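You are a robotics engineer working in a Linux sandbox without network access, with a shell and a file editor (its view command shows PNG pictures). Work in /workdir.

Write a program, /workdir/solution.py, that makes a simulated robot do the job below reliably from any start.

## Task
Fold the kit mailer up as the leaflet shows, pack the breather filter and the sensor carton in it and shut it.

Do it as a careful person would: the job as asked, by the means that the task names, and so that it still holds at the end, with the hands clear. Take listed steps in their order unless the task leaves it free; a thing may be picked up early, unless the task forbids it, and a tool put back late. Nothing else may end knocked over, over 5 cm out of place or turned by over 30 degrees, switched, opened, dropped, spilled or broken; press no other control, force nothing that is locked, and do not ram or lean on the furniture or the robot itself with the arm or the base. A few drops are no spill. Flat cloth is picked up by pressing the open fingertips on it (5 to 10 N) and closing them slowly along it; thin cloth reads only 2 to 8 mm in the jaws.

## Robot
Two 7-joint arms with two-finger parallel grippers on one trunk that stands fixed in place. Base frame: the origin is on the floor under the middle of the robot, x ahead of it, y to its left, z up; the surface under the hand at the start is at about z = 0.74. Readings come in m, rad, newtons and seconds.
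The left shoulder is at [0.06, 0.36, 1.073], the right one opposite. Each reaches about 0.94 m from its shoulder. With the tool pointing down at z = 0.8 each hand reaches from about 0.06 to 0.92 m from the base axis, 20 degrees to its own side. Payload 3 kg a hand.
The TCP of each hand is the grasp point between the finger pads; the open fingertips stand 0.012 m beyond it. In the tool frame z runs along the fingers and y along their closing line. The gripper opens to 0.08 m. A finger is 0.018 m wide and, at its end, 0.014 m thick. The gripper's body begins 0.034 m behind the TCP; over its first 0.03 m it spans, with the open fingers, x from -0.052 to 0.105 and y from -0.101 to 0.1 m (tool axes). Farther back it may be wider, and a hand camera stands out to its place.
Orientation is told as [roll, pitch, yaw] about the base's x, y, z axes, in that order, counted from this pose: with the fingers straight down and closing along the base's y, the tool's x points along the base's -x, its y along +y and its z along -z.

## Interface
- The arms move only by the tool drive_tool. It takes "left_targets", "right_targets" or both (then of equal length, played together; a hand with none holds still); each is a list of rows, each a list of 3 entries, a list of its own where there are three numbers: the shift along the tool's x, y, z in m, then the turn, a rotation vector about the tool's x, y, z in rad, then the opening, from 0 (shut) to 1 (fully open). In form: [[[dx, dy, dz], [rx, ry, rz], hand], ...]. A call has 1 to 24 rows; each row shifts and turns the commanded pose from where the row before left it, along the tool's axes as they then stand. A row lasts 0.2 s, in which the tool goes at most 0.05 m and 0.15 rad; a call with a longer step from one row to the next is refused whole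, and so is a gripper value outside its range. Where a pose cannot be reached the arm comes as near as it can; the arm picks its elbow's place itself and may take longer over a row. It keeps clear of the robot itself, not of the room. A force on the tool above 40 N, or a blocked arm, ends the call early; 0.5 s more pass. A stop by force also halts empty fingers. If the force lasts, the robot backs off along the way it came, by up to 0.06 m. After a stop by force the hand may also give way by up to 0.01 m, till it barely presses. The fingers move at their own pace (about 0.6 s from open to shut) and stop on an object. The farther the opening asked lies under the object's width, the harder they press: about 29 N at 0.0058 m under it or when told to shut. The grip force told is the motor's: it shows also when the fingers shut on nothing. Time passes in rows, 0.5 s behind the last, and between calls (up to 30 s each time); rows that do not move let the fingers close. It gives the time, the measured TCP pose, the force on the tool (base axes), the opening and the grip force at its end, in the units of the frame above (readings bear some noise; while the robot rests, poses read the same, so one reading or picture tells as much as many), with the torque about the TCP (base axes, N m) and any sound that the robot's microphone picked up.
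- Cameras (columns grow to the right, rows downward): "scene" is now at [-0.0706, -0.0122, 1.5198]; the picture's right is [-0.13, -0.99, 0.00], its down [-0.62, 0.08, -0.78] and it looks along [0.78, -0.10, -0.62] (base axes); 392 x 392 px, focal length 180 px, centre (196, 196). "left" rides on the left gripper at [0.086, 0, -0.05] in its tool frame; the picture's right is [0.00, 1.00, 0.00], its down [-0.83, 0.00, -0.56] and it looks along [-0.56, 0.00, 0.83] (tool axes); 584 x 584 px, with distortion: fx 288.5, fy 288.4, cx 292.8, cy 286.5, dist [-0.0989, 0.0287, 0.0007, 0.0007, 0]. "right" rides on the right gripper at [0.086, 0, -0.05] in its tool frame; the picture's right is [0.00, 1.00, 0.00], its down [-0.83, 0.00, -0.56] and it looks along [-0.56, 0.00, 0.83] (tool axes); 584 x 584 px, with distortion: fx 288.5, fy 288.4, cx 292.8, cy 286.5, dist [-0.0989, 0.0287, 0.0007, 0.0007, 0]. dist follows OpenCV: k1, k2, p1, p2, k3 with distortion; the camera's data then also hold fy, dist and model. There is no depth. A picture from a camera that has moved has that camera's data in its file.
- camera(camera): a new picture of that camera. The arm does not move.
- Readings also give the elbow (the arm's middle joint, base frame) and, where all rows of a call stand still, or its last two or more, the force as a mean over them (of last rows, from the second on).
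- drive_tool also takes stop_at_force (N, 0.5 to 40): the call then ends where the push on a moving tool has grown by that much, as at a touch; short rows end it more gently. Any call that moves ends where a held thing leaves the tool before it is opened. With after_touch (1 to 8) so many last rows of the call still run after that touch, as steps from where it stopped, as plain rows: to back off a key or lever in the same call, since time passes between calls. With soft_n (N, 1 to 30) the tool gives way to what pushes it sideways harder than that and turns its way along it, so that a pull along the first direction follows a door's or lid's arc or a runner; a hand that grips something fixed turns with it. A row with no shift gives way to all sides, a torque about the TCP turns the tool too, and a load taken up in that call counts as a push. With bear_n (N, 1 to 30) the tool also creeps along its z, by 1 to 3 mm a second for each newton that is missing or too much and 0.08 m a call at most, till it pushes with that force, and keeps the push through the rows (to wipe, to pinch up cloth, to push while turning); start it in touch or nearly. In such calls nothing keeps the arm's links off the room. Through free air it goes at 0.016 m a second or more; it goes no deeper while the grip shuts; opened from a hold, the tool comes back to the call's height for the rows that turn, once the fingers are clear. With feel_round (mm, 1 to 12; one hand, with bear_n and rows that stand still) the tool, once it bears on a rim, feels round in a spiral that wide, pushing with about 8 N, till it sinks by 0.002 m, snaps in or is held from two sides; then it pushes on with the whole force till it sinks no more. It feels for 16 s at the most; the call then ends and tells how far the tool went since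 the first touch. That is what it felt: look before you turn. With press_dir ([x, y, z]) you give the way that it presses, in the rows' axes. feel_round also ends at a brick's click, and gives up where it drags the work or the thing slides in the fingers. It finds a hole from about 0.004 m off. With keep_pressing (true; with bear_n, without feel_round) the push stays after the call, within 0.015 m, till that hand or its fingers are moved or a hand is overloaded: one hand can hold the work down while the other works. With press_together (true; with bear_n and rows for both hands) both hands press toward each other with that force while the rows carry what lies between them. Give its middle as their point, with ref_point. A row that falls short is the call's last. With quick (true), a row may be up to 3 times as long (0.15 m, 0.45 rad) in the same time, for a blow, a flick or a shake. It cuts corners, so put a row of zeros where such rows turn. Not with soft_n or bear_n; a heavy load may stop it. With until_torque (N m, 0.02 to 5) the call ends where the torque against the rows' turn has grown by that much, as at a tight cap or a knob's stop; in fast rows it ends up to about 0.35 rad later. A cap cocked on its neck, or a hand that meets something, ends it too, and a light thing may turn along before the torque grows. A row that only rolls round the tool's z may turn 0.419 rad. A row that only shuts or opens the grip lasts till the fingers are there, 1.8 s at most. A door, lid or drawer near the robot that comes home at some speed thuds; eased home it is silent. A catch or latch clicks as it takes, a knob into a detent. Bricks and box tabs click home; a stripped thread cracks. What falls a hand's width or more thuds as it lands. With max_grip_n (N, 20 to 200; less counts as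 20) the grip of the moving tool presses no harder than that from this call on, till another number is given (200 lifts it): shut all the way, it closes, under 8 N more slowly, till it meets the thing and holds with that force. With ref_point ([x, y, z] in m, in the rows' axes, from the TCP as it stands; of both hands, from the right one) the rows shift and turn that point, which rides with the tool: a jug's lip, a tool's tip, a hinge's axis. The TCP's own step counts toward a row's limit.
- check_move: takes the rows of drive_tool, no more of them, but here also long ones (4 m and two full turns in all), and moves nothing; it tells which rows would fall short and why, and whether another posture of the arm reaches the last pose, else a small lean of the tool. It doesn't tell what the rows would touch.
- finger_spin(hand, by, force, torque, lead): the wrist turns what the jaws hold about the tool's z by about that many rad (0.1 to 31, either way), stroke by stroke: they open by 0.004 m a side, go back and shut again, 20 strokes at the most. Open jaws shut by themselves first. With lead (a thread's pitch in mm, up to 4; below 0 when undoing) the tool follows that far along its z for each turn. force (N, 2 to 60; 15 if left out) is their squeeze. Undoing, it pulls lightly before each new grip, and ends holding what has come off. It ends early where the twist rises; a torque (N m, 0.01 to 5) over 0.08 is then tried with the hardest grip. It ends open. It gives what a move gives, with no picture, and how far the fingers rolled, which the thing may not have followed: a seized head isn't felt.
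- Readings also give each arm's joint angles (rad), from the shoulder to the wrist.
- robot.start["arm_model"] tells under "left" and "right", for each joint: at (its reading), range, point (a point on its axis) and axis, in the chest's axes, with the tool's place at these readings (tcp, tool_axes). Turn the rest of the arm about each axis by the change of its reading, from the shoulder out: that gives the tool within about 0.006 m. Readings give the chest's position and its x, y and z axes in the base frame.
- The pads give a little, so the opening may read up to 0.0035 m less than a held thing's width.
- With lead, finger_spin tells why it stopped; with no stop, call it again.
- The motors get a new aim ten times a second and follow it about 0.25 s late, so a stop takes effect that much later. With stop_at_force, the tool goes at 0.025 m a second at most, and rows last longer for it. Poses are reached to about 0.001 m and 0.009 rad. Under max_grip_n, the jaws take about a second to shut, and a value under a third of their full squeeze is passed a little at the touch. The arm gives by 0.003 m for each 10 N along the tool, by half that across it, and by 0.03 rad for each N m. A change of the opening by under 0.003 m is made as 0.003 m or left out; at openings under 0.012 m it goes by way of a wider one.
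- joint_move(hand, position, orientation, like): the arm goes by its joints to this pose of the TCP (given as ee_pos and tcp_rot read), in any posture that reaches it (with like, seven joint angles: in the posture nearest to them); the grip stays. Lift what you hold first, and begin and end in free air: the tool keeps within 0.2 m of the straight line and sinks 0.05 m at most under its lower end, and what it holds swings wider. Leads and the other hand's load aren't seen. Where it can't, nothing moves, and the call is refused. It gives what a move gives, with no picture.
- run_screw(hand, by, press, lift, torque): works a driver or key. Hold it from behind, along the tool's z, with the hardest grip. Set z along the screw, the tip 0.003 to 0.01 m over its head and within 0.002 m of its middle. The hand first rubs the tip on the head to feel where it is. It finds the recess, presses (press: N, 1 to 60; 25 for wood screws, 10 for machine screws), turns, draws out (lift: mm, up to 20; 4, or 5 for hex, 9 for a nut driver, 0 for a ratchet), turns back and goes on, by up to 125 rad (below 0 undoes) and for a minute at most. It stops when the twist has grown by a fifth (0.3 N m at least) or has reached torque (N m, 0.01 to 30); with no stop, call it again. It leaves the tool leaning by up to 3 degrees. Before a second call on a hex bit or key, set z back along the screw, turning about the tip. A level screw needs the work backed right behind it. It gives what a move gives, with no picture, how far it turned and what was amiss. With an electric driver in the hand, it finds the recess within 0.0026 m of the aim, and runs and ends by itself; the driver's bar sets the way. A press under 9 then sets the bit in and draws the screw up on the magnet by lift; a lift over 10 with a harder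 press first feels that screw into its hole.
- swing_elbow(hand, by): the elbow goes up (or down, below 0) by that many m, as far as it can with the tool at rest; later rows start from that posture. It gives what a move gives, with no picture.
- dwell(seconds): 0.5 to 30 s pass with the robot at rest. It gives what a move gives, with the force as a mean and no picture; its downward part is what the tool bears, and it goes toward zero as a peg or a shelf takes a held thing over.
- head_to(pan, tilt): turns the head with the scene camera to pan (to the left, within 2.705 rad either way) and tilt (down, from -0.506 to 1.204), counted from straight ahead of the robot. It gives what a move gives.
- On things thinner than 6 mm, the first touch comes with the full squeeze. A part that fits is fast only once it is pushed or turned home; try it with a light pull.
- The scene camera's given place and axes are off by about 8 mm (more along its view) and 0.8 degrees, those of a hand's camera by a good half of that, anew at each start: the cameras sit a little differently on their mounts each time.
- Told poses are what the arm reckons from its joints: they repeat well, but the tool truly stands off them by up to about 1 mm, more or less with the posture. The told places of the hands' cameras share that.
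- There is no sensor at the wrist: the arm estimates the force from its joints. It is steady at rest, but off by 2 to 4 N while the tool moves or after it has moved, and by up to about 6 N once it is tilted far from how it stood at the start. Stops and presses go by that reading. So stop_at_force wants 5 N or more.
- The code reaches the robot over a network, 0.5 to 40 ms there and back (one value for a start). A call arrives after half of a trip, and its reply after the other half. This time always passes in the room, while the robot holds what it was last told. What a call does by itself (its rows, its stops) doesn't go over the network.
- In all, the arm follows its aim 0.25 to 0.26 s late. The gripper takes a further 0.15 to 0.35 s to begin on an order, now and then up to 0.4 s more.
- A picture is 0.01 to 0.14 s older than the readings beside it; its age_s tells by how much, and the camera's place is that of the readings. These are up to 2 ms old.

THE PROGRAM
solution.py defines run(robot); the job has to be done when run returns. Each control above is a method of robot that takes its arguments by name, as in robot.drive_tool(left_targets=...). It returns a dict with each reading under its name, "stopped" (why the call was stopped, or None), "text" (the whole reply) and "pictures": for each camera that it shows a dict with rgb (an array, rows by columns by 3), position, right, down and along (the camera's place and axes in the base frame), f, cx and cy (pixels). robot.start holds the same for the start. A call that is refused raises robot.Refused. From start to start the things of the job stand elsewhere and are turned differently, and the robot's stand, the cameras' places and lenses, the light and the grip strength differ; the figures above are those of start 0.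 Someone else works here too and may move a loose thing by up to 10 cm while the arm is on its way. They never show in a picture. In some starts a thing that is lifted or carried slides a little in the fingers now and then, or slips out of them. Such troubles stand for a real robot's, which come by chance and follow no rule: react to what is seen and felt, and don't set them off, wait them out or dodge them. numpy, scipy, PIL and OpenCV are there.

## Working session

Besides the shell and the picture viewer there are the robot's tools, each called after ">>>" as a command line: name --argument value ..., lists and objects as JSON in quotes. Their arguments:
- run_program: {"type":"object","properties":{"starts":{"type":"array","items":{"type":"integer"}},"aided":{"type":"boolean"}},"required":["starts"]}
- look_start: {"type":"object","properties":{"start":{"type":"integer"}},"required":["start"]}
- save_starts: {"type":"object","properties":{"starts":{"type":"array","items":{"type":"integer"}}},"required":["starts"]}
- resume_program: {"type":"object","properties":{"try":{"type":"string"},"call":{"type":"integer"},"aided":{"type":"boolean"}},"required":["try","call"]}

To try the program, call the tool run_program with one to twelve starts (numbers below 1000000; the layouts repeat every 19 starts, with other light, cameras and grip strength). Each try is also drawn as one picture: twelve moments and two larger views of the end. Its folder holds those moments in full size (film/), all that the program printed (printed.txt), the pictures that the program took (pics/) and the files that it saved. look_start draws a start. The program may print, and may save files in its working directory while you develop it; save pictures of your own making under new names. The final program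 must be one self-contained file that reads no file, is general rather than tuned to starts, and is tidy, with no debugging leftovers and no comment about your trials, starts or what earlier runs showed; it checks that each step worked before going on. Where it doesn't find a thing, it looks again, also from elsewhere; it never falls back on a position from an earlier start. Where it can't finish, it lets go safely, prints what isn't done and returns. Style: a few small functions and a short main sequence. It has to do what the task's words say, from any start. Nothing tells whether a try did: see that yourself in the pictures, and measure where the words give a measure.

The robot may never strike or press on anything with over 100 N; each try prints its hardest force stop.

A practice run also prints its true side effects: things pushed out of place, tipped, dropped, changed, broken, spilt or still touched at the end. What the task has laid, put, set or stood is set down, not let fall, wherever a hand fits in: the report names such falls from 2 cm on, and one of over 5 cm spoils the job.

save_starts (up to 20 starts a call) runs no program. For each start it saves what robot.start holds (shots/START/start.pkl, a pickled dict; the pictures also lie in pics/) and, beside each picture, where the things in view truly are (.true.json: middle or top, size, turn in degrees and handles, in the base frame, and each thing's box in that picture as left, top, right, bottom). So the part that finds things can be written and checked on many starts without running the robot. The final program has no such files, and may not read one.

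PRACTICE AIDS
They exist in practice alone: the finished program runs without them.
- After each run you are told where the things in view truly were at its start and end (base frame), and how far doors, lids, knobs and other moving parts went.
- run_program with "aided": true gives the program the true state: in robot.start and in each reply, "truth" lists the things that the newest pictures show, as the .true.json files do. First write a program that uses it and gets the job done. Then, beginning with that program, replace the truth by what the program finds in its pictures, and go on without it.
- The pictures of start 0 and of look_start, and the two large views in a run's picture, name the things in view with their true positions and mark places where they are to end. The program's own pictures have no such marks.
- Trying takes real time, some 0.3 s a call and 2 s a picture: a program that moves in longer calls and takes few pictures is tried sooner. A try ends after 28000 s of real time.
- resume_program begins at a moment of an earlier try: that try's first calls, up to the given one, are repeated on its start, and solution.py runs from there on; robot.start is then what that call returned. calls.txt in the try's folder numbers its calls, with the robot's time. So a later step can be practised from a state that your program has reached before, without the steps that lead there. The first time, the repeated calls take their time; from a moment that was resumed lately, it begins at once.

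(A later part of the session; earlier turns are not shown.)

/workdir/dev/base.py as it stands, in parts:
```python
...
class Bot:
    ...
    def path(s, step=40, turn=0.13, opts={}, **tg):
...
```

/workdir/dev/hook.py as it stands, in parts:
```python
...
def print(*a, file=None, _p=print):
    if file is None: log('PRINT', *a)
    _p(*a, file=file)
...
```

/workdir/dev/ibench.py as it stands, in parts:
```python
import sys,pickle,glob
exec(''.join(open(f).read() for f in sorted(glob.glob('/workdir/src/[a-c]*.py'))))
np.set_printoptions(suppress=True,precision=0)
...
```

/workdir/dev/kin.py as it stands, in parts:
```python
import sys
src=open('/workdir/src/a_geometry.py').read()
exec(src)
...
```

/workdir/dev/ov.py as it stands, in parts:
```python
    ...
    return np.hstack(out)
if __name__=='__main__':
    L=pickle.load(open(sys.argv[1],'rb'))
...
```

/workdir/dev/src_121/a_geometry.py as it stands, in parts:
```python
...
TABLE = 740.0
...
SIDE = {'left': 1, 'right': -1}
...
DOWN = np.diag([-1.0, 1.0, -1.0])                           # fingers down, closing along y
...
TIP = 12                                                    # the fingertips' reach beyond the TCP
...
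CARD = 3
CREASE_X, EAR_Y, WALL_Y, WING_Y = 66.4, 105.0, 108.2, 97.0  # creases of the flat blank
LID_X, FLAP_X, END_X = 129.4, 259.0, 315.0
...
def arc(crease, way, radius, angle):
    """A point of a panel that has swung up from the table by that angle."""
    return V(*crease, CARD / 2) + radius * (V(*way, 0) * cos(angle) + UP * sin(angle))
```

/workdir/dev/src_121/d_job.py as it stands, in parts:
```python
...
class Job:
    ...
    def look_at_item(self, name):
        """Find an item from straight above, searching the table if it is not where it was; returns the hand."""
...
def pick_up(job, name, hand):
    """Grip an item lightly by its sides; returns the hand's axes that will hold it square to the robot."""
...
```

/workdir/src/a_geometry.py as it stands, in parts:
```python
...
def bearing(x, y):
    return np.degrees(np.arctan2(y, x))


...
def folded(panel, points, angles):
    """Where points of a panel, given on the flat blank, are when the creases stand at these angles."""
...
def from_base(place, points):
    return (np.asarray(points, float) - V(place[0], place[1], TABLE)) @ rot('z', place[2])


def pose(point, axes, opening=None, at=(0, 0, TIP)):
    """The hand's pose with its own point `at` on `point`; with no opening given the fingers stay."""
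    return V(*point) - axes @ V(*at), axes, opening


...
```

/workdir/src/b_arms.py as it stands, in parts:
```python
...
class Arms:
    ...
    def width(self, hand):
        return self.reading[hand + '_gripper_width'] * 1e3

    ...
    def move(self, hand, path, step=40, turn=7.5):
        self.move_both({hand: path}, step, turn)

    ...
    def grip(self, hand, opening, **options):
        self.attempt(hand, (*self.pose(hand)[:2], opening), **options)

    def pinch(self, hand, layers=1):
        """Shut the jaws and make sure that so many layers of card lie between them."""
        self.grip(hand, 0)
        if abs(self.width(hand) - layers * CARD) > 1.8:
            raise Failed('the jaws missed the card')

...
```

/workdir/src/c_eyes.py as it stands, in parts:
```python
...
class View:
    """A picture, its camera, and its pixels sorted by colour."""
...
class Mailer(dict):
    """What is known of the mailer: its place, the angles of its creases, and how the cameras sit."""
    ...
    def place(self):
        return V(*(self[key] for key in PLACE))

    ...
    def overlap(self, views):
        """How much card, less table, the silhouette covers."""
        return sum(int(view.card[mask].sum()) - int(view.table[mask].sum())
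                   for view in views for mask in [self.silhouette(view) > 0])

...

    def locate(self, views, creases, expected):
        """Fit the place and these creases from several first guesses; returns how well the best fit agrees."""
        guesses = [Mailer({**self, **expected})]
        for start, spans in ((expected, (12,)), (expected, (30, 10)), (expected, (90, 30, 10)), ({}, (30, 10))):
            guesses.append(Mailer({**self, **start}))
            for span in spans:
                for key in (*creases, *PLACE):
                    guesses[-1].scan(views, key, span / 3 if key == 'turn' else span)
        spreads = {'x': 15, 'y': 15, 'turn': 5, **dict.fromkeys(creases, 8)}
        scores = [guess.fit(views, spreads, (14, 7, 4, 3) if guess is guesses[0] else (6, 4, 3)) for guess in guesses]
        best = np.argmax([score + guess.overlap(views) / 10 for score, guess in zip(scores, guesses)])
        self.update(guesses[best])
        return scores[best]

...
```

```bash
cd /workdir; diff -r dev/src_121 src | grep -c '^[<>]'; nproc; cat > dev/bench.py <<'E'
import sys,pickle,glob,time,os
os.environ['OMP_NUM_THREADS']='1'
exec(''.join(open(f).read() for f in sorted(glob.glob('/workdir/src/[a-c]*.py'))))
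cv2.setNumThreads(1)
np.set_printoptions(suppress=True,precision=1)
def dplace(a,b):
    d=a-b; d[2]=(d[2]+180)%360-180; return d
ab = lambda n: ''.join(w[0] for w in n.split()) if ' ' in n else n
def one(f):
    L=pickle.load(open(f,'rb'))
    if L['place'] is None: return None
    views=[View(c,p) for c,p in L['pics']]
    m=Mailer(L['before']); n=m.locate(views,list(L['creases']),L['expected'])
    e=dplace(m.place(),L['place']); errs={c:m[c]-L['A'].get(c,np.nan) for c in L['creases']}
    bad=np.abs(e[:2]).max()>2.5 or abs(e[2])>1.2 or any(abs(v)>8 for v in errs.values()) or n<=100
    return bad, f[14:-4].replace('_start','_').replace('/look',':')+f" v{len(views)} {e} n={n} "+' '.join(f"{ab(c)}={m[c]:.0f}({L['A'].get(c,np.nan):.0f})" for c in errs)
if __name__=='__main__':
    from multiprocessing import Pool
    fs=[f for a in sys.argv[1:] for f in sorted(glob.glob(f'/workdir/runs/{a}*/look*.pkl'))]
    R=[r for r in Pool(os.cpu_count()).map(one,fs) if r]
    for bad,line in R:
        if bad: print(line[:200])
    print(len(R),'looks',sum(b for b,_ in R),'bad')
E
time python3 dev/bench.py 112
```

```text
67
2
112_1:193 v3 [ 0.9 -0.4 -0.2] n=609 front=90(90) back=73(72) lid=12(13) flap=1(1) lfe=92(90) lbe=86(84) rfe=58(84) rbe=64(62)
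112_17:194 v3 [-0.2  0.5  0.2] n=500 front=89(89) back=74(74) lid=15(14) flap=-2(1) lfe=130(90) lbe=87(85) rfe=60(86) rbe=25(64)
112_17:291 v3 [-35.6 227.7 -79.1] n=30 front=180(83) back=89(76) lid=2(-0) flap=-3(1) lfe=130(89) lbe=87(85) rfe=90(87) rbe=89(85)
112_17:306 v3 [ -1.4 233.8 -86.7] n=10 front=180(83) back=104(76) lid=3(-0) flap=-23(1) lfe=130(89) lbe=87(85) rfe=90(87) rbe=91(85)
112_17:321 v3 [-35.  227.5 -76.4] n=29 front=180(83) back=97(76) lid=-13(-0) flap=2(1) lfe=130(89) lbe=87(85) rfe=90(87) rbe=89(85)
112_3:193 v3 [-0.9 -0.7  0.4] n=641 front=88(88) back=72(72) lid=13(14) flap=1(1) lfe=92(92) lbe=87(84) rfe=36(82) rbe=60(59)
112_6:193 v3 [-0.2 -0.7  0.2] n=629 front=89(89) back=74(73) lid=13(14) flap=1(1) lfe=96(91) lbe=86(85) rfe=35(84) rbe=67(64)
112_6:221 v2 [ 0.4 -0.1 -0.1] n=301 back=80(79) lid=13(14) rfe=35(94) rbe=87(84)
112_6:230 v3 [ 0.3 -0.3  0.5] n=599 front=89(89) back=80(79) lid=13(14) flap=0(1) lfe=96(91) lbe=84(85) rfe=36(94) rbe=88(84)
112_7:212 v3 [-0.7 -1.2  0.2] n=601 front=88(88) back=75(74) lid=14(15) flap=0(1) lfe=95(91) lbe=85(85) rfe=20(84) rbe=59(57)
112_7:240 v2 [-1.3 -1.3 -0.2] n=300 back=78(77) lid=14(14) rfe=-297(94) rbe=86(84)
112_7:249 v3 [-0.8 -0.5 -0.2] n=612 front=88(88) back=78(77) lid=14(14) flap=1(1) lfe=96(91) lbe=86(85) rfe=-296(94) rbe=87(84)
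112_7:267 v2 [-1.2 -1.2 -0. ] n=305 back=78(77) lid=14(14) rfe=-295(97) rbe=87(84)
112_7:276 v3 [-0.4 -1.  -0.2] n=608 front=88(88) back=78(77) lid=14(14) flap=0(1) lfe=97(91) lbe=86(85) rfe=-254(97) rbe=87(84)
112_7:294 v2 [-1.5 -1.3 -0.1] n=306 back=78(77) lid=14(14) rfe=90(98) rbe=88(84)
112_7:353 v3 [-1.1 -0.1  0.6] n=459 front=89(89) back=84(84) lid=-2(-1) flap=2(1) lfe=99(91) lbe=84(85) rfe=64(90) rbe=85(90)
112_7:382 v3 [ 0.  -0.1  0.1] n=436 front=88(88) back=88(88) lid=-1(-1) flap=1(1) lfe=101(91) lbe=87(85) rfe=8(90) rbe=7(84)
112_7:414 v3 [-0.8  0.1  0.4] n=431 front=88(88) back=88(89) lid=-1(-0) flap=1(1) lfe=103(91) lbe=88(85) rfe=8(90) rbe=6(84)
116 looks 18 bad
real	3m54.721s
user	7m32.700s
sys	0m1.686s
```

```bash
cd /workdir; python3 - <<'E'
f='src/c_eyes.py'; s=open(f).read()
a="best = np.argmax([score + guess.overlap(views) / 10 for score, guess in zip(scores, guesses)])"
assert a in s
open(f,'w').write(s.replace(a,"best = np.argmax([score + guess.overlap(views) / 10 + 15 * (guess is guesses[0]) for score, guess in zip(scores, guesses)])"))
E
./mk2 retry
```

```text
(no output)
```

>>> run_program --starts '[5,9,11,12]' --aided true

```text
start 5: the program ran to its end; ended at 981 s after 459 calls; force stops 1, the hardest at 46 N; side effects: none; picture: runs/122_start5/film.png
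truly, at the start (base frame, m): kit mailer middle [0.453, -0.042, 0.741], turned -95.0 degrees; breather filter middle [0.624, 0.299, 0.76], turned 147.0 degrees; kit mailer inside top [0.457, -0.042, 0.743], turned -95.0 degrees; sensor carton middle [0.549, -0.281, 0.754], turned -116.0 degrees; kit mailer left inner wall middle [0.472, 0.166, 0.741], turned to 0.0 degrees (shut 90.0, open 0.0); kit mailer left wall top middle [0.469, 0.132, 0.741], turned to 0.0 degrees (shut 90.0, open 0.0); kit mailer left back ear middle [0.562, 0.083, 0.741], turned to 0.0 degrees (shut 90.0, open 0.0); kit mailer left outer wall middle [0.466, 0.098, 0.741], turned to 0.0 degrees (shut 90.0, open 0.0); kit mailer left lid wing middle [0.659, 0.06, 0.741], turned to 0.0 degrees (shut 90.0, open 0.0); kit mailer right back ear middle [0.537, -0.185, 0.741], turned to 0.0 degrees (shut 90.0, open 0.0); kit mailer right lid wing middle [0.637, -0.18, 0.741], turned to 0.0 degrees (shut 90.0, open 0.0); kit mailer left front ear middle [0.369, 0.101, 0.741], turned to -0.0 degrees (shut 90.0, open 0.0); kit mailer right outer wall middle [0.44, -0.181, 0.741], turned to 0.0 degrees (shut 90.0, open 0.0); kit mailer right wall top middle [0.437, -0.216, 0.741], turned to 0.0 degrees (shut 90.0, open 0.0); kit mailer right inner wall middle [0.434, -0.25, 0.741], turned to 0.0 degrees (shut 90.0, open 0.0); kit mailer back wall middle [0.551, -0.051, 0.741], turned to -0.0 degrees (shut 90.0, open 0.0)
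truly, at the end (base frame, m): kit mailer middle [0.534, 0.019, 0.741], turned -89.0 degrees; kit mailer left wall top middle [0.533, 0.124, 0.805], turned to 90.0 degrees (shut 90.0, open 0.0); kit mailer left outer wall middle [0.533, 0.128, 0.773], turned to 89.6 degrees (shut 90.0, open 0.0); kit mailer left inner wall middle [0.533, 0.121, 0.773], turned to 89.4 degrees (shut 90.0, open 0.0); kit mailer right wall top middle [0.535, -0.086, 0.805], turned to 89.6 degrees (shut 90.0, open 0.0); kit mailer right outer wall middle [0.535, -0.089, 0.773], turned to 89.6 degrees (shut 90.0, open 0.0); kit mailer right inner wall middle [0.535, -0.082, 0.774], turned to 89.7 degrees (shut 90.0, open 0.0); kit mailer right lid wing middle [0.535, -0.076, 0.779], turned to 93.7 degrees (shut 90.0, open 0.0); kit mailer lid middle [0.535, 0.019, 0.802], turned to 91.0 degrees (shut 90.0, open 0.0); kit mailer front wall middle [0.467, 0.019, 0.773], turned to 89.3 degrees (shut 90.0, open 0.0); kit mailer back wall middle [0.6, 0.02, 0.773], turned to 91.0 degrees (shut 90.0, open 0.0)
truly, parts that move: kit mailer left inner wall turns from 90 (shut) to 0 (open) degrees: 0 at the start, -0.1 to 107.7 on the way, 89.4 at the end; kit mailer left wall top turns from 90 (shut) to 0 (open) degrees: 0 at the start, 0 to 99.3 on the way, 90 at the end; kit mailer left back ear turns from 90 (shut) to 0 (open) degrees: 0 at the start, -41.7 to 157.2 on the way, 89.6 at the end; kit mailer left outer wall turns from 90 (shut) to 0 (open) degrees: 0 at the start, 0 to 90.4 on the way, 89.6 at the end; kit mailer left lid wing turns from 90 (shut) to 0 (open) degrees: 0 at the start, -0.4 to 153 on the way, 91.4 at the end; kit mailer right back ear turns from 90 (shut) to 0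 (open) degrees: 0 at the start, -41.7 to 154.6 on the way, 89.6 at the end; kit mailer right lid wing turns from 90 (shut) to 0 (open) degrees: 0 at the start, -1.2 to 157.9 on the way, 93.7 at the end; kit mailer left front ear turns from 90 (shut) to 0 (open) degrees: -0 at the start, -42 to 164.4 on the way, 89.6 at the end
stand the carton aside: the carton did not get to its place
raise the back wall: the jaws missed the card
raise the back wall: the jaws missed the card
pack the filter: the filter did not get to its place
fold the wings and the flap: a hand did not get to its place

start 9: the program ran to its end; ended at 895 s after 422 calls; force stops 0; side effects: none; picture: runs/122_start9/film.png
truly, at the start (base frame, m): kit mailer middle [0.428, 0.02, 0.741], turned -87.0 degrees; breather filter middle [0.614, 0.255, 0.76], turned -113.0 degrees; kit mailer inside top [0.432, 0.02, 0.743], turned -87.0 degrees; sensor carton middle [0.775, -0.148, 0.754], turned 47.0 degrees; kit mailer right back ear middle [0.533, -0.109, 0.741], turned to 0.0 degrees (shut 90.0, open 0.0); kit mailer right lid wing middle [0.631, -0.089, 0.741], turned to 0.0 degrees (shut 90.0, open 0.0); kit mailer right inner wall middle [0.44, -0.189, 0.741], turned to 0.0 degrees (shut 90.0, open 0.0); kit mailer right wall top middle [0.438, -0.154, 0.741], turned to 0.0 degrees (shut 90.0, open 0.0); kit mailer right outer wall middle [0.436, -0.12, 0.741], turned to 0.0 degrees (shut 90.0, open 0.0); kit mailer left lid wing middle [0.617, 0.152, 0.741], turned to 0.0 degrees (shut 90.0, open 0.0); kit mailer left back ear middle [0.517, 0.16, 0.741], turned to 0.0 degrees (shut 90.0, open 0.0); kit mailer lid middle [0.622, 0.031, 0.741], turned to 0.0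 degrees (shut 90.0, open 0.0); kit mailer back wall middle [0.526, 0.026, 0.741], turned to -0.0 degrees (shut 90.0, open 0.0); kit mailer right front ear middle [0.339, -0.12, 0.741], turned to -0.0 degrees (shut 90.0, open 0.0); kit mailer left inner wall middle [0.416, 0.229, 0.741], turned to 0.0 degrees (shut 90.0, open 0.0); kit mailer tuck flap middle [0.715, 0.037, 0.741], turned to -0.0 degrees (shut 90.0, open 0.0)
truly, at the end (base frame, m): kit mailer left wall top middle [0.534, 0.12, 0.805], turned to 88.7 degrees (shut 90.0, open 0.0); kit mailer left outer wall middle [0.534, 0.123, 0.773], turned to 89.6 degrees (shut 90.0, open 0.0); kit mailer left inner wall middle [0.534, 0.116, 0.774], turned to 90.6 degrees (shut 90.0, open 0.0); kit mailer right wall top middle [0.529, -0.091, 0.805], turned to 89.3 degrees (shut 90.0, open 0.0); kit mailer right outer wall middle [0.528, -0.094, 0.773], turned to 89.6 degrees (shut 90.0, open 0.0); kit mailer right inner wall middle [0.529, -0.087, 0.774], turned to 90.1 degrees (shut 90.0, open 0.0); kit mailer lid middle [0.532, 0.015, 0.802], turned to 91.0 degrees (shut 90.0, open 0.0); kit mailer front wall middle [0.464, 0.016, 0.773], turned to 89.3 degrees (shut 90.0, open 0.0)
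truly, parts that move: kit mailer right back ear turns from 90 (shut) to 0 (open) degrees: 0 at the start, -40.1 to 154.5 on the way, 89.6 at the end; kit mailer right lid wing turns from 90 (shut) to 0 (open) degrees: 0 at the start, -1.1 to 158.6 on the way, 94.2 at the end; kit mailer right inner wall turns from 90 (shut) to 0 (open) degrees: 0 at the start, 0 to 109.9 on the way, 90.1 at the end; kit mailer right wall top turns from 90 (shut) to 0 (open) degrees: 0 at the start, -0.3 to 98.6 on the way, 89.3 at the end; kit mailer right outer wall turns from 90 (shut) to 0 (open) degrees: 0 at the start, -7.8 to 90.5 on the way, 89.6 at the end; kit mailer left lid wing turns from 90 (shut) to 0 (open) degrees: 0 at the start, 0 to 156 on the way, 92.7 at the end; kit mailer left back ear turns from 90 (shut) to 0 (open) degrees: 0 at the start, -40.1 to 154.9 on the way, 89.6 at the end; kit mailer lid turns from 90 (shut) to 0 (open) degrees: 0 at the start, -15 to 91 on the way, 91 at the end
stand the filter aside: the fingers missed the filter
raise the front wall: the front crease stands at -0 degrees

start 11: the program ran to its end; ended at 840 s after 387 calls; force stops 0; side effects: none; picture: runs/122_start11/film.png
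truly, at the start (base frame, m): kit mailer middle [0.53, 0.099, 0.741], turned -112.0 degrees; breather filter middle [0.633, 0.46, 0.76], turned -52.0 degrees; kit mailer inside top [0.534, 0.098, 0.743], turned -112.0 degrees; sensor carton middle [0.605, -0.182, 0.754], turned -158.0 degrees; kit mailer right back ear middle [0.569, -0.062, 0.741], turned to 0.0 degrees (shut 90.0, open 0.0); kit mailer right lid wing middle [0.667, -0.086, 0.741], turned to 0.0 degrees (shut 90.0, open 0.0); kit mailer right wall top middle [0.465, -0.063, 0.741], turned to 0.0 degrees (shut 90.0, open 0.0); kit mailer right outer wall middle [0.478, -0.031, 0.741], turned to 0.0 degrees (shut 90.0, open 0.0); kit mailer right inner wall middle [0.452, -0.095, 0.741], turned to 0.0 degrees (shut 90.0, open 0.0); kit mailer back wall middle [0.621, 0.062, 0.741], turned to -0.0 degrees (shut 90.0, open 0.0); kit mailer lid middle [0.711, 0.026, 0.741], turned to -0.0 degrees (shut 90.0, open 0.0); kit mailer tuck flap middle [0.797, -0.009, 0.741], turned to -0.0 degrees (shut 90.0, open 0.0); kit mailer right front ear middle [0.39, 0.011, 0.741], turned to -0.0 degrees (shut 90.0, open 0.0); kit mailer left lid wing middle [0.757, 0.137, 0.741], turned to 0.0 degrees (shut 90.0, open 0.0); kit mailer front wall middle [0.44, 0.136, 0.741], turned to 0.0 degrees (shut 90.0, open 0.0); kit mailer left back ear middle [0.671, 0.188, 0.741], turned to 0.0 degrees (shut 90.0, open 0.0)
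truly, at the end (base frame, m): kit mailer left wall top middle [0.541, 0.12, 0.805], turned to 88.8 degrees (shut 90.0, open 0.0); kit mailer left outer wall middle [0.541, 0.123, 0.773], turned to 89.6 degrees (shut 90.0, open 0.0); kit mailer left inner wall middle [0.541, 0.116, 0.774], turned to 90.5 degrees (shut 90.0, open 0.0); kit mailer right wall top middle [0.538, -0.09, 0.805], turned to 89.1 degrees (shut 90.0, open 0.0); kit mailer right outer wall middle [0.538, -0.094, 0.773], turned to 89.6 degrees (shut 90.0, open 0.0); kit mailer right inner wall middle [0.539, -0.087, 0.774], turned to 90.3 degrees (shut 90.0, open 0.0); kit mailer right lid wing middle [0.538, -0.082, 0.779], turned to 90.5 degrees (shut 90.0, open 0.0); kit mailer lid middle [0.54, 0.015, 0.802], turned to 91.0 degrees (shut 90.0, open 0.0); kit mailer front wall middle [0.473, 0.016, 0.773], turned to 89.3 degrees (shut 90.0, open 0.0)
truly, parts that move: kit mailer right back ear turns from 90 (shut) to 0 (open) degrees: 0 at the start, -38.1 to 155.4 on the way, 89.6 at the end; kit mailer right lid wing turns from 90 (shut) to 0 (open) degrees: 0 at the start, -1.1 to 151.4 on the way, 90.5 at the end; kit mailer right wall top turns from 90 (shut) to 0 (open) degrees: 0 at the start, -0.2 to 92.6 on the way, 89.1 at the end; kit mailer right outer wall turns from 90 (shut) to 0 (open) degrees: 0 at the start, -5.5 to 90.4 on the way, 89.6 at the end; kit mailer right inner wall turns from 90 (shut) to 0 (open) degrees: 0 at the start, 0 to 108.2 on the way, 90.3 at the end; kit mailer back wall turns from 90 (shut) to 0 (open) degrees: -0 at the start, -0.2 to 150.9 on the way, 91.1 at the end; kit mailer lid turns from 90 (shut) to 0 (open) degrees: -0 at the start, -15.3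 to 91 on the way, 91 at the end; kit mailer tuck flap turns from 90 (shut) to 0 (open) degrees: -0 at the start, -13.7 to 125.7 on the way, 88.6 at the end
pack the filter: the fingers met something at the filter

start 12: the program ran to its end; ended at 810 s after 365 calls; force stops 1, the hardest at 43 N; side effects: none; picture: runs/122_start12/film.png
truly, at the start (base frame, m): kit mailer middle [0.465, -0.019, 0.741], turned -118.0 degrees; breather filter middle [0.603, 0.263, 0.76], turned -115.0 degrees; kit mailer inside top [0.468, -0.021, 0.743], turned -118.0 degrees; sensor carton middle [0.508, -0.367, 0.754], turned 5.0 degrees; kit mailer left inner wall middle [0.562, 0.166, 0.741], turned to 0.0 degrees (shut 90.0, open 0.0); kit mailer left wall top middle [0.546, 0.135, 0.741], turned to 0.0 degrees (shut 90.0, open 0.0); kit mailer right back ear middle [0.488, -0.184, 0.741], turned to 0.0 degrees (shut 90.0, open 0.0); kit mailer right lid wing middle [0.582, -0.217, 0.741], turned to 0.0 degrees (shut 90.0, open 0.0); kit mailer left outer wall middle [0.53, 0.105, 0.741], turned to 0.0 degrees (shut 90.0, open 0.0); kit mailer left back ear middle [0.613, 0.055, 0.741], turned to 0.0 degrees (shut 90.0, open 0.0); kit mailer right inner wall middle [0.368, -0.205, 0.741], turned to 0.0 degrees (shut 90.0, open 0.0); kit mailer right wall top middle [0.384, -0.174, 0.741], turned to 0.0 degrees (shut 90.0, open 0.0); kit mailer right outer wall middle [0.4, -0.143, 0.741], turned to 0.0 degrees (shut 90.0, open 0.0); kit mailer left front ear middle [0.442, 0.145, 0.741], turned to -0.0 degrees (shut 90.0, open 0.0); kit mailer left lid wing middle [0.694, -0.004, 0.741], turned to 0.0 degrees (shut 90.0, open 0.0); kit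 mailer lid middle [0.637, -0.11, 0.741], turned to -0.0 degrees (shut 90.0, open 0.0)
truly, at the end (base frame, m): kit mailer middle [0.525, 0.016, 0.741], turned -91.0 degrees; kit mailer left wall top middle [0.526, 0.122, 0.805], turned to 89.6 degrees (shut 90.0, open 0.0); kit mailer left outer wall middle [0.527, 0.125, 0.773], turned to 89.6 degrees (shut 90.0, open 0.0); kit mailer left inner wall middle [0.526, 0.118, 0.774], turned to 89.7 degrees (shut 90.0, open 0.0); kit mailer left lid wing middle [0.526, 0.113, 0.779], turned to 91.3 degrees (shut 90.0, open 0.0); kit mailer right wall top middle [0.523, -0.089, 0.805], turned to 89.3 degrees (shut 90.0, open 0.0); kit mailer right outer wall middle [0.523, -0.092, 0.773], turned to 89.6 degrees (shut 90.0, open 0.0); kit mailer right inner wall middle [0.523, -0.085, 0.774], turned to 90.0 degrees (shut 90.0, open 0.0); kit mailer right lid wing middle [0.524, -0.078, 0.779], turned to 95.4 degrees (shut 90.0, open 0.0); kit mailer lid middle [0.526, 0.016, 0.802], turned to 91.4 degrees (shut 90.0, open 0.0); clipboard middle [0.84, -0.51, 0.749], turned -85.0 degrees; kit mailer front wall middle [0.458, 0.017, 0.773], turned to 89.4 degrees (shut 90.0, open 0.0)
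truly, parts that move: kit mailer left inner wall turns from 90 (shut) to 0 (open) degrees: 0 at the start, 0 to 109.3 on the way, 89.7 at the end; kit mailer left wall top turns from 90 (shut) to 0 (open) degrees: 0 at the start, 0 to 99.5 on the way, 89.6 at the end; kit mailer right back ear turns from 90 (shut) to 0 (open) degrees: 0 at the start, -40 to 155.8 on the way, 89.6 at the end; kit mailer right lid wing turns from 90 (shut) to 0 (open) degrees: 0 at the start, -0.9 to 159.4 on the way, 95.4 at the end; kit mailer left outer wall turns from 90 (shut) to 0 (open) degrees: 0 at the start, 0 to 90.4 on the way, 89.6 at the end; kit mailer left back ear turns from 90 (shut) to 0 (open) degrees: 0 at the start, -40 to 156.6 on the way, 89.6 at the end; kit mailer right inner wall turns from 90 (shut) to 0 (open) degrees: 0 at the start, 0 to 108.5 on the way, 90 at the end; kit mailer right wall top turns from 90 (shut) to 0 (open) degrees: 0 at the start, -0.3 to 94.5 on the way, 89.3 at the end
```

```bash
cd /workdir; ./sm 4 'heard\|wing.*LOOK\|LOOK.*lw' 200
```

```text
# runs/122_start11
  300 ! pick_up:583 stopped in row 7 (left hand): the force on the tool changed by as much as was asked; the commanded pose now lies on the row's line, as far along as th
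PRINT pack the filter: the fingers met something at the filter
  363 LOOK [523.7  14.7  -0.6] err [-1.1 -0.7 -0.1] lid=-0(-2) flap=40(40) lw=94(94) rw=93(91) n=593 5s
  366 ! shut_lid:1066 stopped in row 12 (left hand): the held thing left the tool
DONE 840.4 {'rbe': 90, 'rw': 90, 'rt': 89, 'ro': 90, 'ri': 90, 'back': 91, 'lid': 91, 'flap': 89, 'rfe': 90, 'lw': 94, 'front': 89, 'lbe': 90, 'li': 90, 'lfe': 90, 'lt': 89, 'lo': 90} {'filter': array
== 14 shut the lid call 363 t=789
# runs/122_start12
  84 ! let_go:795 left hand out of reach, approached as far as the arm can: row 5 (row 5: joint 5, 6 at its end (1 is at the shoulder); short by 0.018 m and 0.0 rad)
  85 ! home:252 left hand out of reach, approached as far as the arm can: row 1 (row 1: joint 5, 6 at its end (1 is at the shoulder); short by 0.03 m and 0.017 rad)
  341 LOOK [513.9  16.5  -0.8] err [-0.7  0.1 -0.1] lid=-2(-2) flap=40(40) lw=91(91) rw=97(96) n=589 6s
  344 ! shut_lid:1066 stopped in row 7 (left hand): the force on the tool passed its limit at 43 N 
DONE 810.3 {'li': 90, 'lt': 90, 'rbe': 90, 'rw': 95, 'lo': 90, 'lbe': 90, 'ri': 90, 'rt': 89, 'ro': 90, 'lfe': 90, 'lw': 91, 'lid': 91, 'flap': 88, 'back': 91, 'front': 89, 'rfe': 90} {'filter': array
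== 14 shut the lid call 341 t=758
# runs/122_start5
  18 ! set_down:594 stopped in row 11 (right hand): the held thing left the tool
PRINT stand the carton aside: the carton did not get to its place
PRINT raise the back wall: the jaws missed the card
  135 ! withdraw:1110 left hand out of reach, approached as far as the arm can: row 8 (row 8: the arm is stretched; short by 0.023 m and 0.0 rad)
PRINT raise the back wall: the jaws missed the card
  374 ! set_down:594 stopped in row 22 (left hand): the held thing left the tool
PRINT pack the filter: the filter did not get to its place
  390 ! take_hold:773 right hand out of reach, approached as far as the arm can: row 8 (row 8: joint 2, 4 at its end (1 is at the shoulder); short by 0.04 m and 0.017 rad)
PRINT fold the wings and the flap: a hand did not get to its place
  435 LOOK [521.5  17.4   0.1] err [-1.7 -0.6  0.1] lid=1(-2) flap=40(41) lw=93(92) rw=95(94) n=600 6s
  438 ! shut_lid:1066 stopped in row 7 (left hand): the force on the tool passed its limit at 46 N 
DONE 980.6 {'li': 89, 'lt': 90, 'lbe': 90, 'lo': 90, 'lw': 91, 'rbe': 90, 'rw': 94, 'lfe': 90, 'ro': 90, 'rt': 90, 'ri': 90, 'back': 91, 'rfe': 90, 'front': 89, 'lid': 91, 'flap': 89} {'filter': array
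== 14 shut the lid call 435 t=927
# runs/122_start9
PRINT stand the filter aside: the fingers missed the filter
PRINT raise the front wall: the front crease stands at -0 degrees
  399 LOOK [518.3  14.4  -0.9] err [-1.5  0.6 -0.3] lid=-1(-2) flap=40(40) lw=93(93) rw=95(94) n=603 6s
DONE 894.7 {'rbe': 90, 'rw': 94, 'ri': 90, 'rt': 89, 'ro': 90, 'lw': 93, 'lbe': 90, 'lid': 91, 'back': 91, 'rfe': 90, 'li': 91, 'flap': 89, 'lt': 89, 'lo': 90, 'lfe': 90, 'front': 89} {'filter': array
== 14 shut the lid call 399 t=844
```

```bash
cd /workdir; L=runs/122_start5/log.txt; sed -n '/== 1 /,/== 3 /p' $L | cut -c1-150; sed -n '/== 5 /,/== 6 /p' $L | cut -c1-170 | head -60
```

```text
== 1 stand the carton aside call 11 t=18 edge 305 err [ 0.9 -0.9  0.1]
  13 items filter [623.2 293.    0.   48. ] err[-0.8 -6. ] 33 z20 carton [ 550.7 -279.    63.4   45. ] err[1.7 2. ] -1 z14
  15 items carton [ 548.6 -282.7   64.5   45. ] err[-0.4 -1.7] 1 z14
  18 ! set_down:594 stopped in row 11 (right hand): the held thing left the tool
PRINT stand the carton aside: the carton did not get to its place
  20 WITHDRAW
  29 LOOK [453.5 -42.6  -5.1] err [ 0.5 -0.6  0.2] n=692 3s
  31 items filter [623.2 287.8   0.   48. ] err[ -0.8 -11.2] 33 z20 carton [ 579.3 -389.1   17.7   45. ] err[2.3 1.9] -0 z14
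  33 items filter [623.2 290.8   0.   48. ] err[-0.8 -8.2] 33 z20 carton [ 579.4 -389.1   18.4   45. ] err[2.4 1.9] 0 z14
  35 items carton [ 575.9 -389.3   18.4   45. ] err[-1.1  1.7] 0 z14
== 2 stand the filter aside call 42 t=65
  44 items filter [624. 299.   0.  48.] err[0. 0.] 33 z20 carton [ 590.2 -379.8  180.    45. ] err[ 2.2 49.2] 0 z14
  46 items filter [621.1 295.8   0.   48. ] err[-2.9 -3.2] 33 z20
== 3 raise the front wall call 53 t=88
== 5 raise the back wall call 113 t=205
  126 prise_up:669 @[405.4  64.3   0.7] l[325. -46.   4.] F[11.  3.  1.] r[  -1. -191.    5.] F[-2. -1. 24.]
  128 prise_up:671 lid=37 flap=9 l[281. -46. 122.] F[5. 1. 4.] r[  -1. -191.    5.] F[-2. -2. 24.]
  129 prise_up:672 lid=12 flap=1 l[333. -50.  78.] F[ 0. -1.  2.] r[  -1. -191.    5.] F[-3. -2. 25.] NEAR l.body/flap -16
  132 pull_back_up:734 back=7 lid=25 l[260. -20.  96.] F[-1. -2. -0.] r[  -1. -191.    5.] F[-2. -2. 24.]
  133 pull_back_up:735 flap=20 l[259. -20.  96.] F[-4. -3.  2.] w6/22 r[  -1. -191.    5.] F[-2. -2. 24.]
PRINT raise the back wall: the jaws missed the card
  133 WITHDRAW
  134 withdraw:1107 flap=7 l[260. -20.  96.] F[-0. -3.  0.] r[  -1. -191.    5.] F[-2. -2. 24.]
  135 ! withdraw:1110 left hand out of reach, approached as far as the arm can: row 8 (row 8: the arm is stretched; short by 0.023 m and 0.0 rad)
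  135 withdraw:1110 back=-1 lid=10 l[287.   5. 248.] F[-1. -3. -0.] r[  -1. -191.    5.] F[-2. -2. 24.]
  144 LOOK [407.3  62.4   0.4] err [ 0.7 -0.7  0.2] front=87(88) lid=11(10) n=645 3s
  157 pull_back_up:734 back=7 lid=24 l[262. -19.  95.] F[-1. -2. -1.] r[  -0. -192.    5.] F[ 0. -1. 28.]
  158 pull_back_up:735 flap=23 l[259. -19.  94.] F[-4. -2.  0.] w6/22 r[  -0. -192.    5.] F[ 0. -1. 28.]
PRINT raise the back wall: the jaws missed the card
  158 WITHDRAW
  159 withdraw:1107 flap=8 l[261. -19.  95.] F[-1. -2. -2.] r[  -0. -192.    5.] F[ 0. -1. 28.]
  160 withdraw:1110 back=-1 lid=10 l[288.  13. 269.] F[-2. -2.  0.] r[  -0. -192.    5.] F[-0. -0. 28.]
  162 withdraw:1110 @[406.4  62.    0.2] r[  -1. -242.  260.] F[-1. -0. -2.]
  169 LOOK [407.   61.1   0.4] err [ 0.6 -1.   0.2] front=87(88) lid=11(10) n=635 4s
  181 pull_back_up:734 back=7 lid=24 l[259. -21.  96.] F[-1. -1.  1.] r[   1. -191.    5.] F[ 1. -1. 25.]
  182 pull_back_up:735 flap=26 l[256. -21.  96.] F[-5. -2. -0.] w5/22 r[   1. -191.    5.] F[ 2. -1. 24.]
  184 pull_back_up:736 ro=-5 ri=3 back=67 lid=16 flap=5 l[108. -20. 220.] F[-1. -2. -1.] w3/22 r[   0. -191.    5.] F[ 2.  2. 24.]
  185 pull_back_up:737 ro=-0 ri=0 flap=2 l[108. -20. 221.] F[-0. -1.  2.] r[   0. -191.    5.] F[ 2.  1. 24.]
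  186 pull_back_up:738 back=48 l[109. -19. 281.] F[ 1. -1. -1.] r[   0. -191.    5.] F[ 3.  2. 24.]
  188 raise_back:754 back=103 lid=23 l[-38. -19. 191.] F[-0. -1.  2.] r[   0. -191.    5.] F[ 3.  2. 23.]
  189 raise_back:755 back=123 lid=20 l[ 31. -20.  58.] F[-1. -1.  4.] r[   0. -191.    5.] F[ 2.  1. 24.] NEAR l.cam/flap -2 NEAR l.cam/lid -2
  190 raise_back:756 lbe=-9 rbe=-9 back=142 lid=16 l[ 28. -20.  34.] F[ 6. -2. 17.] r[   0. -191.    5.] F[ 2.  1. 24.]
  191 raise_back:757 lbe=-30 rbe=-30 back=150 lid=8 l[ 23. -20.  28.] F[ 4.  1. 29.] r[   0. -191.    5.] F[ 3.  2. 24.]
  193 raise_back:759 lbe=-18 rbe=-18 back=124 lid=13 l[ 40. -20.  48.] F[-2. -2.  2.] r[   0. -191.    5.] F[ 2.  1. 24.]
  194 raise_back:760 back=90 l[168. -20. 283.] F[-1. -3. -1.] r[   0. -191.    5.] F[ 2.  2. 23.]
  203 LOOK [405.1  60.1   0.6] err [ 0.1 -0.9  0.6] back=90(90) lid=15(15) front=87(87) flap=0(1) n=543 6s
== 6 fold the left ears call 203 t=394
```

```bash
cd /workdir; L=runs/122_start5/log.txt; sed -n '/== 12 /,/fold_wing/p' $L | cut -c1-190; sed -n '/== 14 /,$p' $L | cut -c1-170 | grep -v DONE; sed -n '/== 3 /,/== 4 /p' runs/122_start9/log.txt | cut -c1-170 | head -20
```

```text
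== 12 pack the filter call 367 t=745
  369 items filter [589.5 431.    0.   48. ] err[0.5 0. ] 34 z20
  371 items filter [586.5 431.    0.   48. ] err[-2.5  0. ] 34 z20
  374 ! set_down:594 stopped in row 22 (left hand): the held thing left the tool
PRINT pack the filter: the filter did not get to its place
  376 WITHDRAW
  385 LOOK [521.3  17.    0.3] err [-1.3 -1.   0.1] front=91(90) back=88(89) lid=1(-1) flap=-0(1) lfe=86(90) lbe=86(90) lo=90(90) lt=90(90) li=90(89) rfe=90(90) rbe=84(90) ro=90(90) rt=90(90
  389 items filter [511.5  52.3   0.   48. ] err[0.5 0.3] 36 z23 carton [523.5 -23.5 180.   45. ] err[0.5 1.5] 0 z17
== 13 fold the wings and the flap call 389 t=799
  390 ! take_hold:773 right hand out of reach, approached as far as the arm can: row 8 (row 8: joint 2, 4 at its end (1 is at the shoulder); short by 0.04 m and 0.017 rad)
PRINT fold the wings and the flap: a hand did not get to its place
  390 WITHDRAW
  399 LOOK [521.3  17.3   0.3] err [-1.4 -0.7  0.1] front=91(90) back=87(89) lid=1(-1) flap=-0(1) lfe=86(90) lbe=85(90) lo=90(90) lt=89(90) li=90(89) rfe=90(90) rbe=85(90) ro=90(90) rt=90(90
  402 take_hold:775 @[522.3  17.3   0.4] r[ 71. -60. 217.] F[-0. -1. -2.] w3/22
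  406 fold_wing:904 lw=153 l[ 43.  75. 151.] F[-0. -0.  2.]
== 14 shut the lid call 435 t=927
  437 shut_lid:1064 lid=-2 flap=88 l[ 49.  -1. 199.] F[-2. -1.  3.]
  438 ! shut_lid:1066 stopped in row 7 (left hand): the force on the tool passed its limit at 46 N 
  438 shut_lid:1066 flap=85 l[ 53.  -2. 198.] F[ 0. -4.  8.]
  439 shut_lid:1066 lid=4 flap=126 @[528.4  19.2  -0.2] l[ 51.  -0. 162.] F[-2. -1.  5.] r[  30. -190.  380.] F[ 0. -1. -1.]
  441 shut_lid:1067 lid=68 flap=119 l[-30.  -1.  86.] F[-0. -3.  1.] w40/4
  442 shut_lid:1069 lid=75 flap=100 l[-38.  -1.  97.] F[ 1. -2.  1.]
  443 shut_lid:1070 lid=89 flap=91 @[534.2  19.2   0.5] l[-31.  -0.  67.] F[-0. -0.  4.]
  451 LOOK [532.   18.    0.7] err [-2.2 -1.2  0.2] lid=92(91) n=390 3s
  451 WITHDRAW
== 3 raise the front wall call 50 t=87
  54 LOOK [427.8  21.    3.1] err [-0.2  1.  -0. ] front=0(0) n=606 3s
  74 LOOK [427.8  21.5   3.1] err [-0.4  1.5 -0.1] front=-0(-0) n=352 2s
PRINT raise the front wall: the front crease stands at -0 degrees
  74 WITHDRAW
  83 LOOK [427.2  19.2   3.2] err [-0.5  0.8 -0.2] front=1(0) n=597 3s
  87 LOOK [427.1  19.4   3.2] err [-0.5  1.1 -0.2] front=-0(0) n=610 3s
  102 prise_up:671 front=34 l[-129.  -84.   39.] F[-10.   2.  -1.] r[  51. -153.    7.] F[ 3.  2. 28.]
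  103 prise_up:672 front=13 l[-158.  -85.   39.] F[ 0.  0. -1.] r[  51. -153.    7.] F[ 3.  1. 28.]
  107 LOOK [428.7  20.    2.8] err [-0.3  1.  -0.2] front=13(13) n=352 2s
  110 raise_front:705 front=85 l[-87. -86.  52.] F[-5. -2.  4.] r[  50. -153.    7.] F[ 2.  1. 27.]
  111 raise_front:706 rfe=-10 lfe=-9 front=142 l[-40. -67.  31.] F[-14.   0.  17.] r[  50. -153.    7.] F[ 3.  2. 27.]
  113 raise_front:708 lfe=-12 front=98 l[-74. -79.  51.] F[-2.  1. -1.] r[  50. -153.    7.] F[ 3.  2. 27.]
  114 raise_front:709 front=87 l[-104.  -79.   56.] F[-1.  1. -2.] r[  50. -153.    7.] F[ 2.  1. 28.]
  123 LOOK [427.7  18.8   2.7] err [-0.6  0.7 -0.1] front=86(87) n=672 3s
== 4 lay the blank square call 123 t=226
```

```bash
cd /workdir; cat > dev/sub.py <<'E'
def sub(f, a, b):
    f = '/workdir/src/' + {'a':'a_geometry','b':'b_arms','c':'c_eyes','d':'d_job','e':'e_folding','f':'f_main'}[f] + '.py'
    s = open(f).read(); assert s.count(a) == 1, (f, a, s.count(a)); open(f, 'w').write(s.replace(a, b))
E
python3 - <<'E'
import sys; sys.path.insert(0,'/workdir/dev')
from sub import sub
sub('b', '''    def pinch(self, hand, layers=1):
        """Shut the jaws and make sure that so many layers of card lie between them."""
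        self.grip(hand, 0)
        if abs(self.width(hand) - layers * CARD) > 1.8:
''', '''    def pinch(self, hand):
        """Shut the jaws and make sure that card lies between them."""
        self.grip(hand, 0)
        if not 1.2 < self.width(hand) < 8.5:
''')
sub('d', '''def pack(job, name):
    """Set an item on the mailer's floor, the filter to the left and the carton to the right."""
    def in_place(seen):
        return seen is not None and np.linalg.norm(from_base(mailer.place(), (*seen[:2], TABLE)) - (0, y, 0)) < 25

    arms, mailer = job.arms, job.mailer
    hand, y = job.look_at_item(name), {'filter': 44, 'carton': -42}[name]
    if in_place(job.items[name]):
        return
    axes = pick_up(job, name, hand)
    arms.place = mailer.place()
''', '''def carry_in(job, name, hand, y):
    """Take an item over the side wall, lifting it no sooner than need be, and set it on the mailer's floor."""
    arms = job.arms
    axes = pick_up(job, name, hand)
    arms.place = job.mailer.place()
''')
sub('d', '''    arms.move(hand, pose((-40, 290 * SIDE[hand], 150), DOWN))
    if not any(''', '''    arms.move(hand, pose((-40, 290 * SIDE[hand], 150), DOWN))


def pack(job, name):
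    """Put an item in the mailer, the filter to the left and the carton to the right."""
    def in_place(seen):
        return seen is not None and np.linalg.norm(from_base(mailer.place(), (*seen[:2], TABLE)) - (0, y, 0)) < 22

    mailer = job.mailer
    hand, y = job.look_at_item(name), {'filter': 44, 'carton': -42}[name]
    if not in_place(job.items[name]):
        carry_in(job, name, hand, y)
    if not any(''')
sub('e', "ACROSS['left'], 54, (0, -37, TIP))", "ACROSS['left'], 60, (0, -40, TIP))")
sub('e', """    lid, flap = mailer['back'] + mailer['lid'] - 90, mailer['flap']
""", """    x, _, z = folded('lid', (FLAP_X, 0, CARD / 2), mailer) - arc((CREASE_X, 0), (1, 0), LID_X - CREASE_X, 90)
    lid, flap = bearing(z, -x), mailer['flap']
""")
sub('e', "folding = ((100, 46, 12, 3), (110, 45, 22, 1.5), (120, 43, 33), (128, 42, 42))", "folding = ((100, 46, 12, 9), (110, 45, 22, 5), (120, 43, 33, 2), (128, 42, 42))")
E
./mk2 retry
```

```text
(no output)
```

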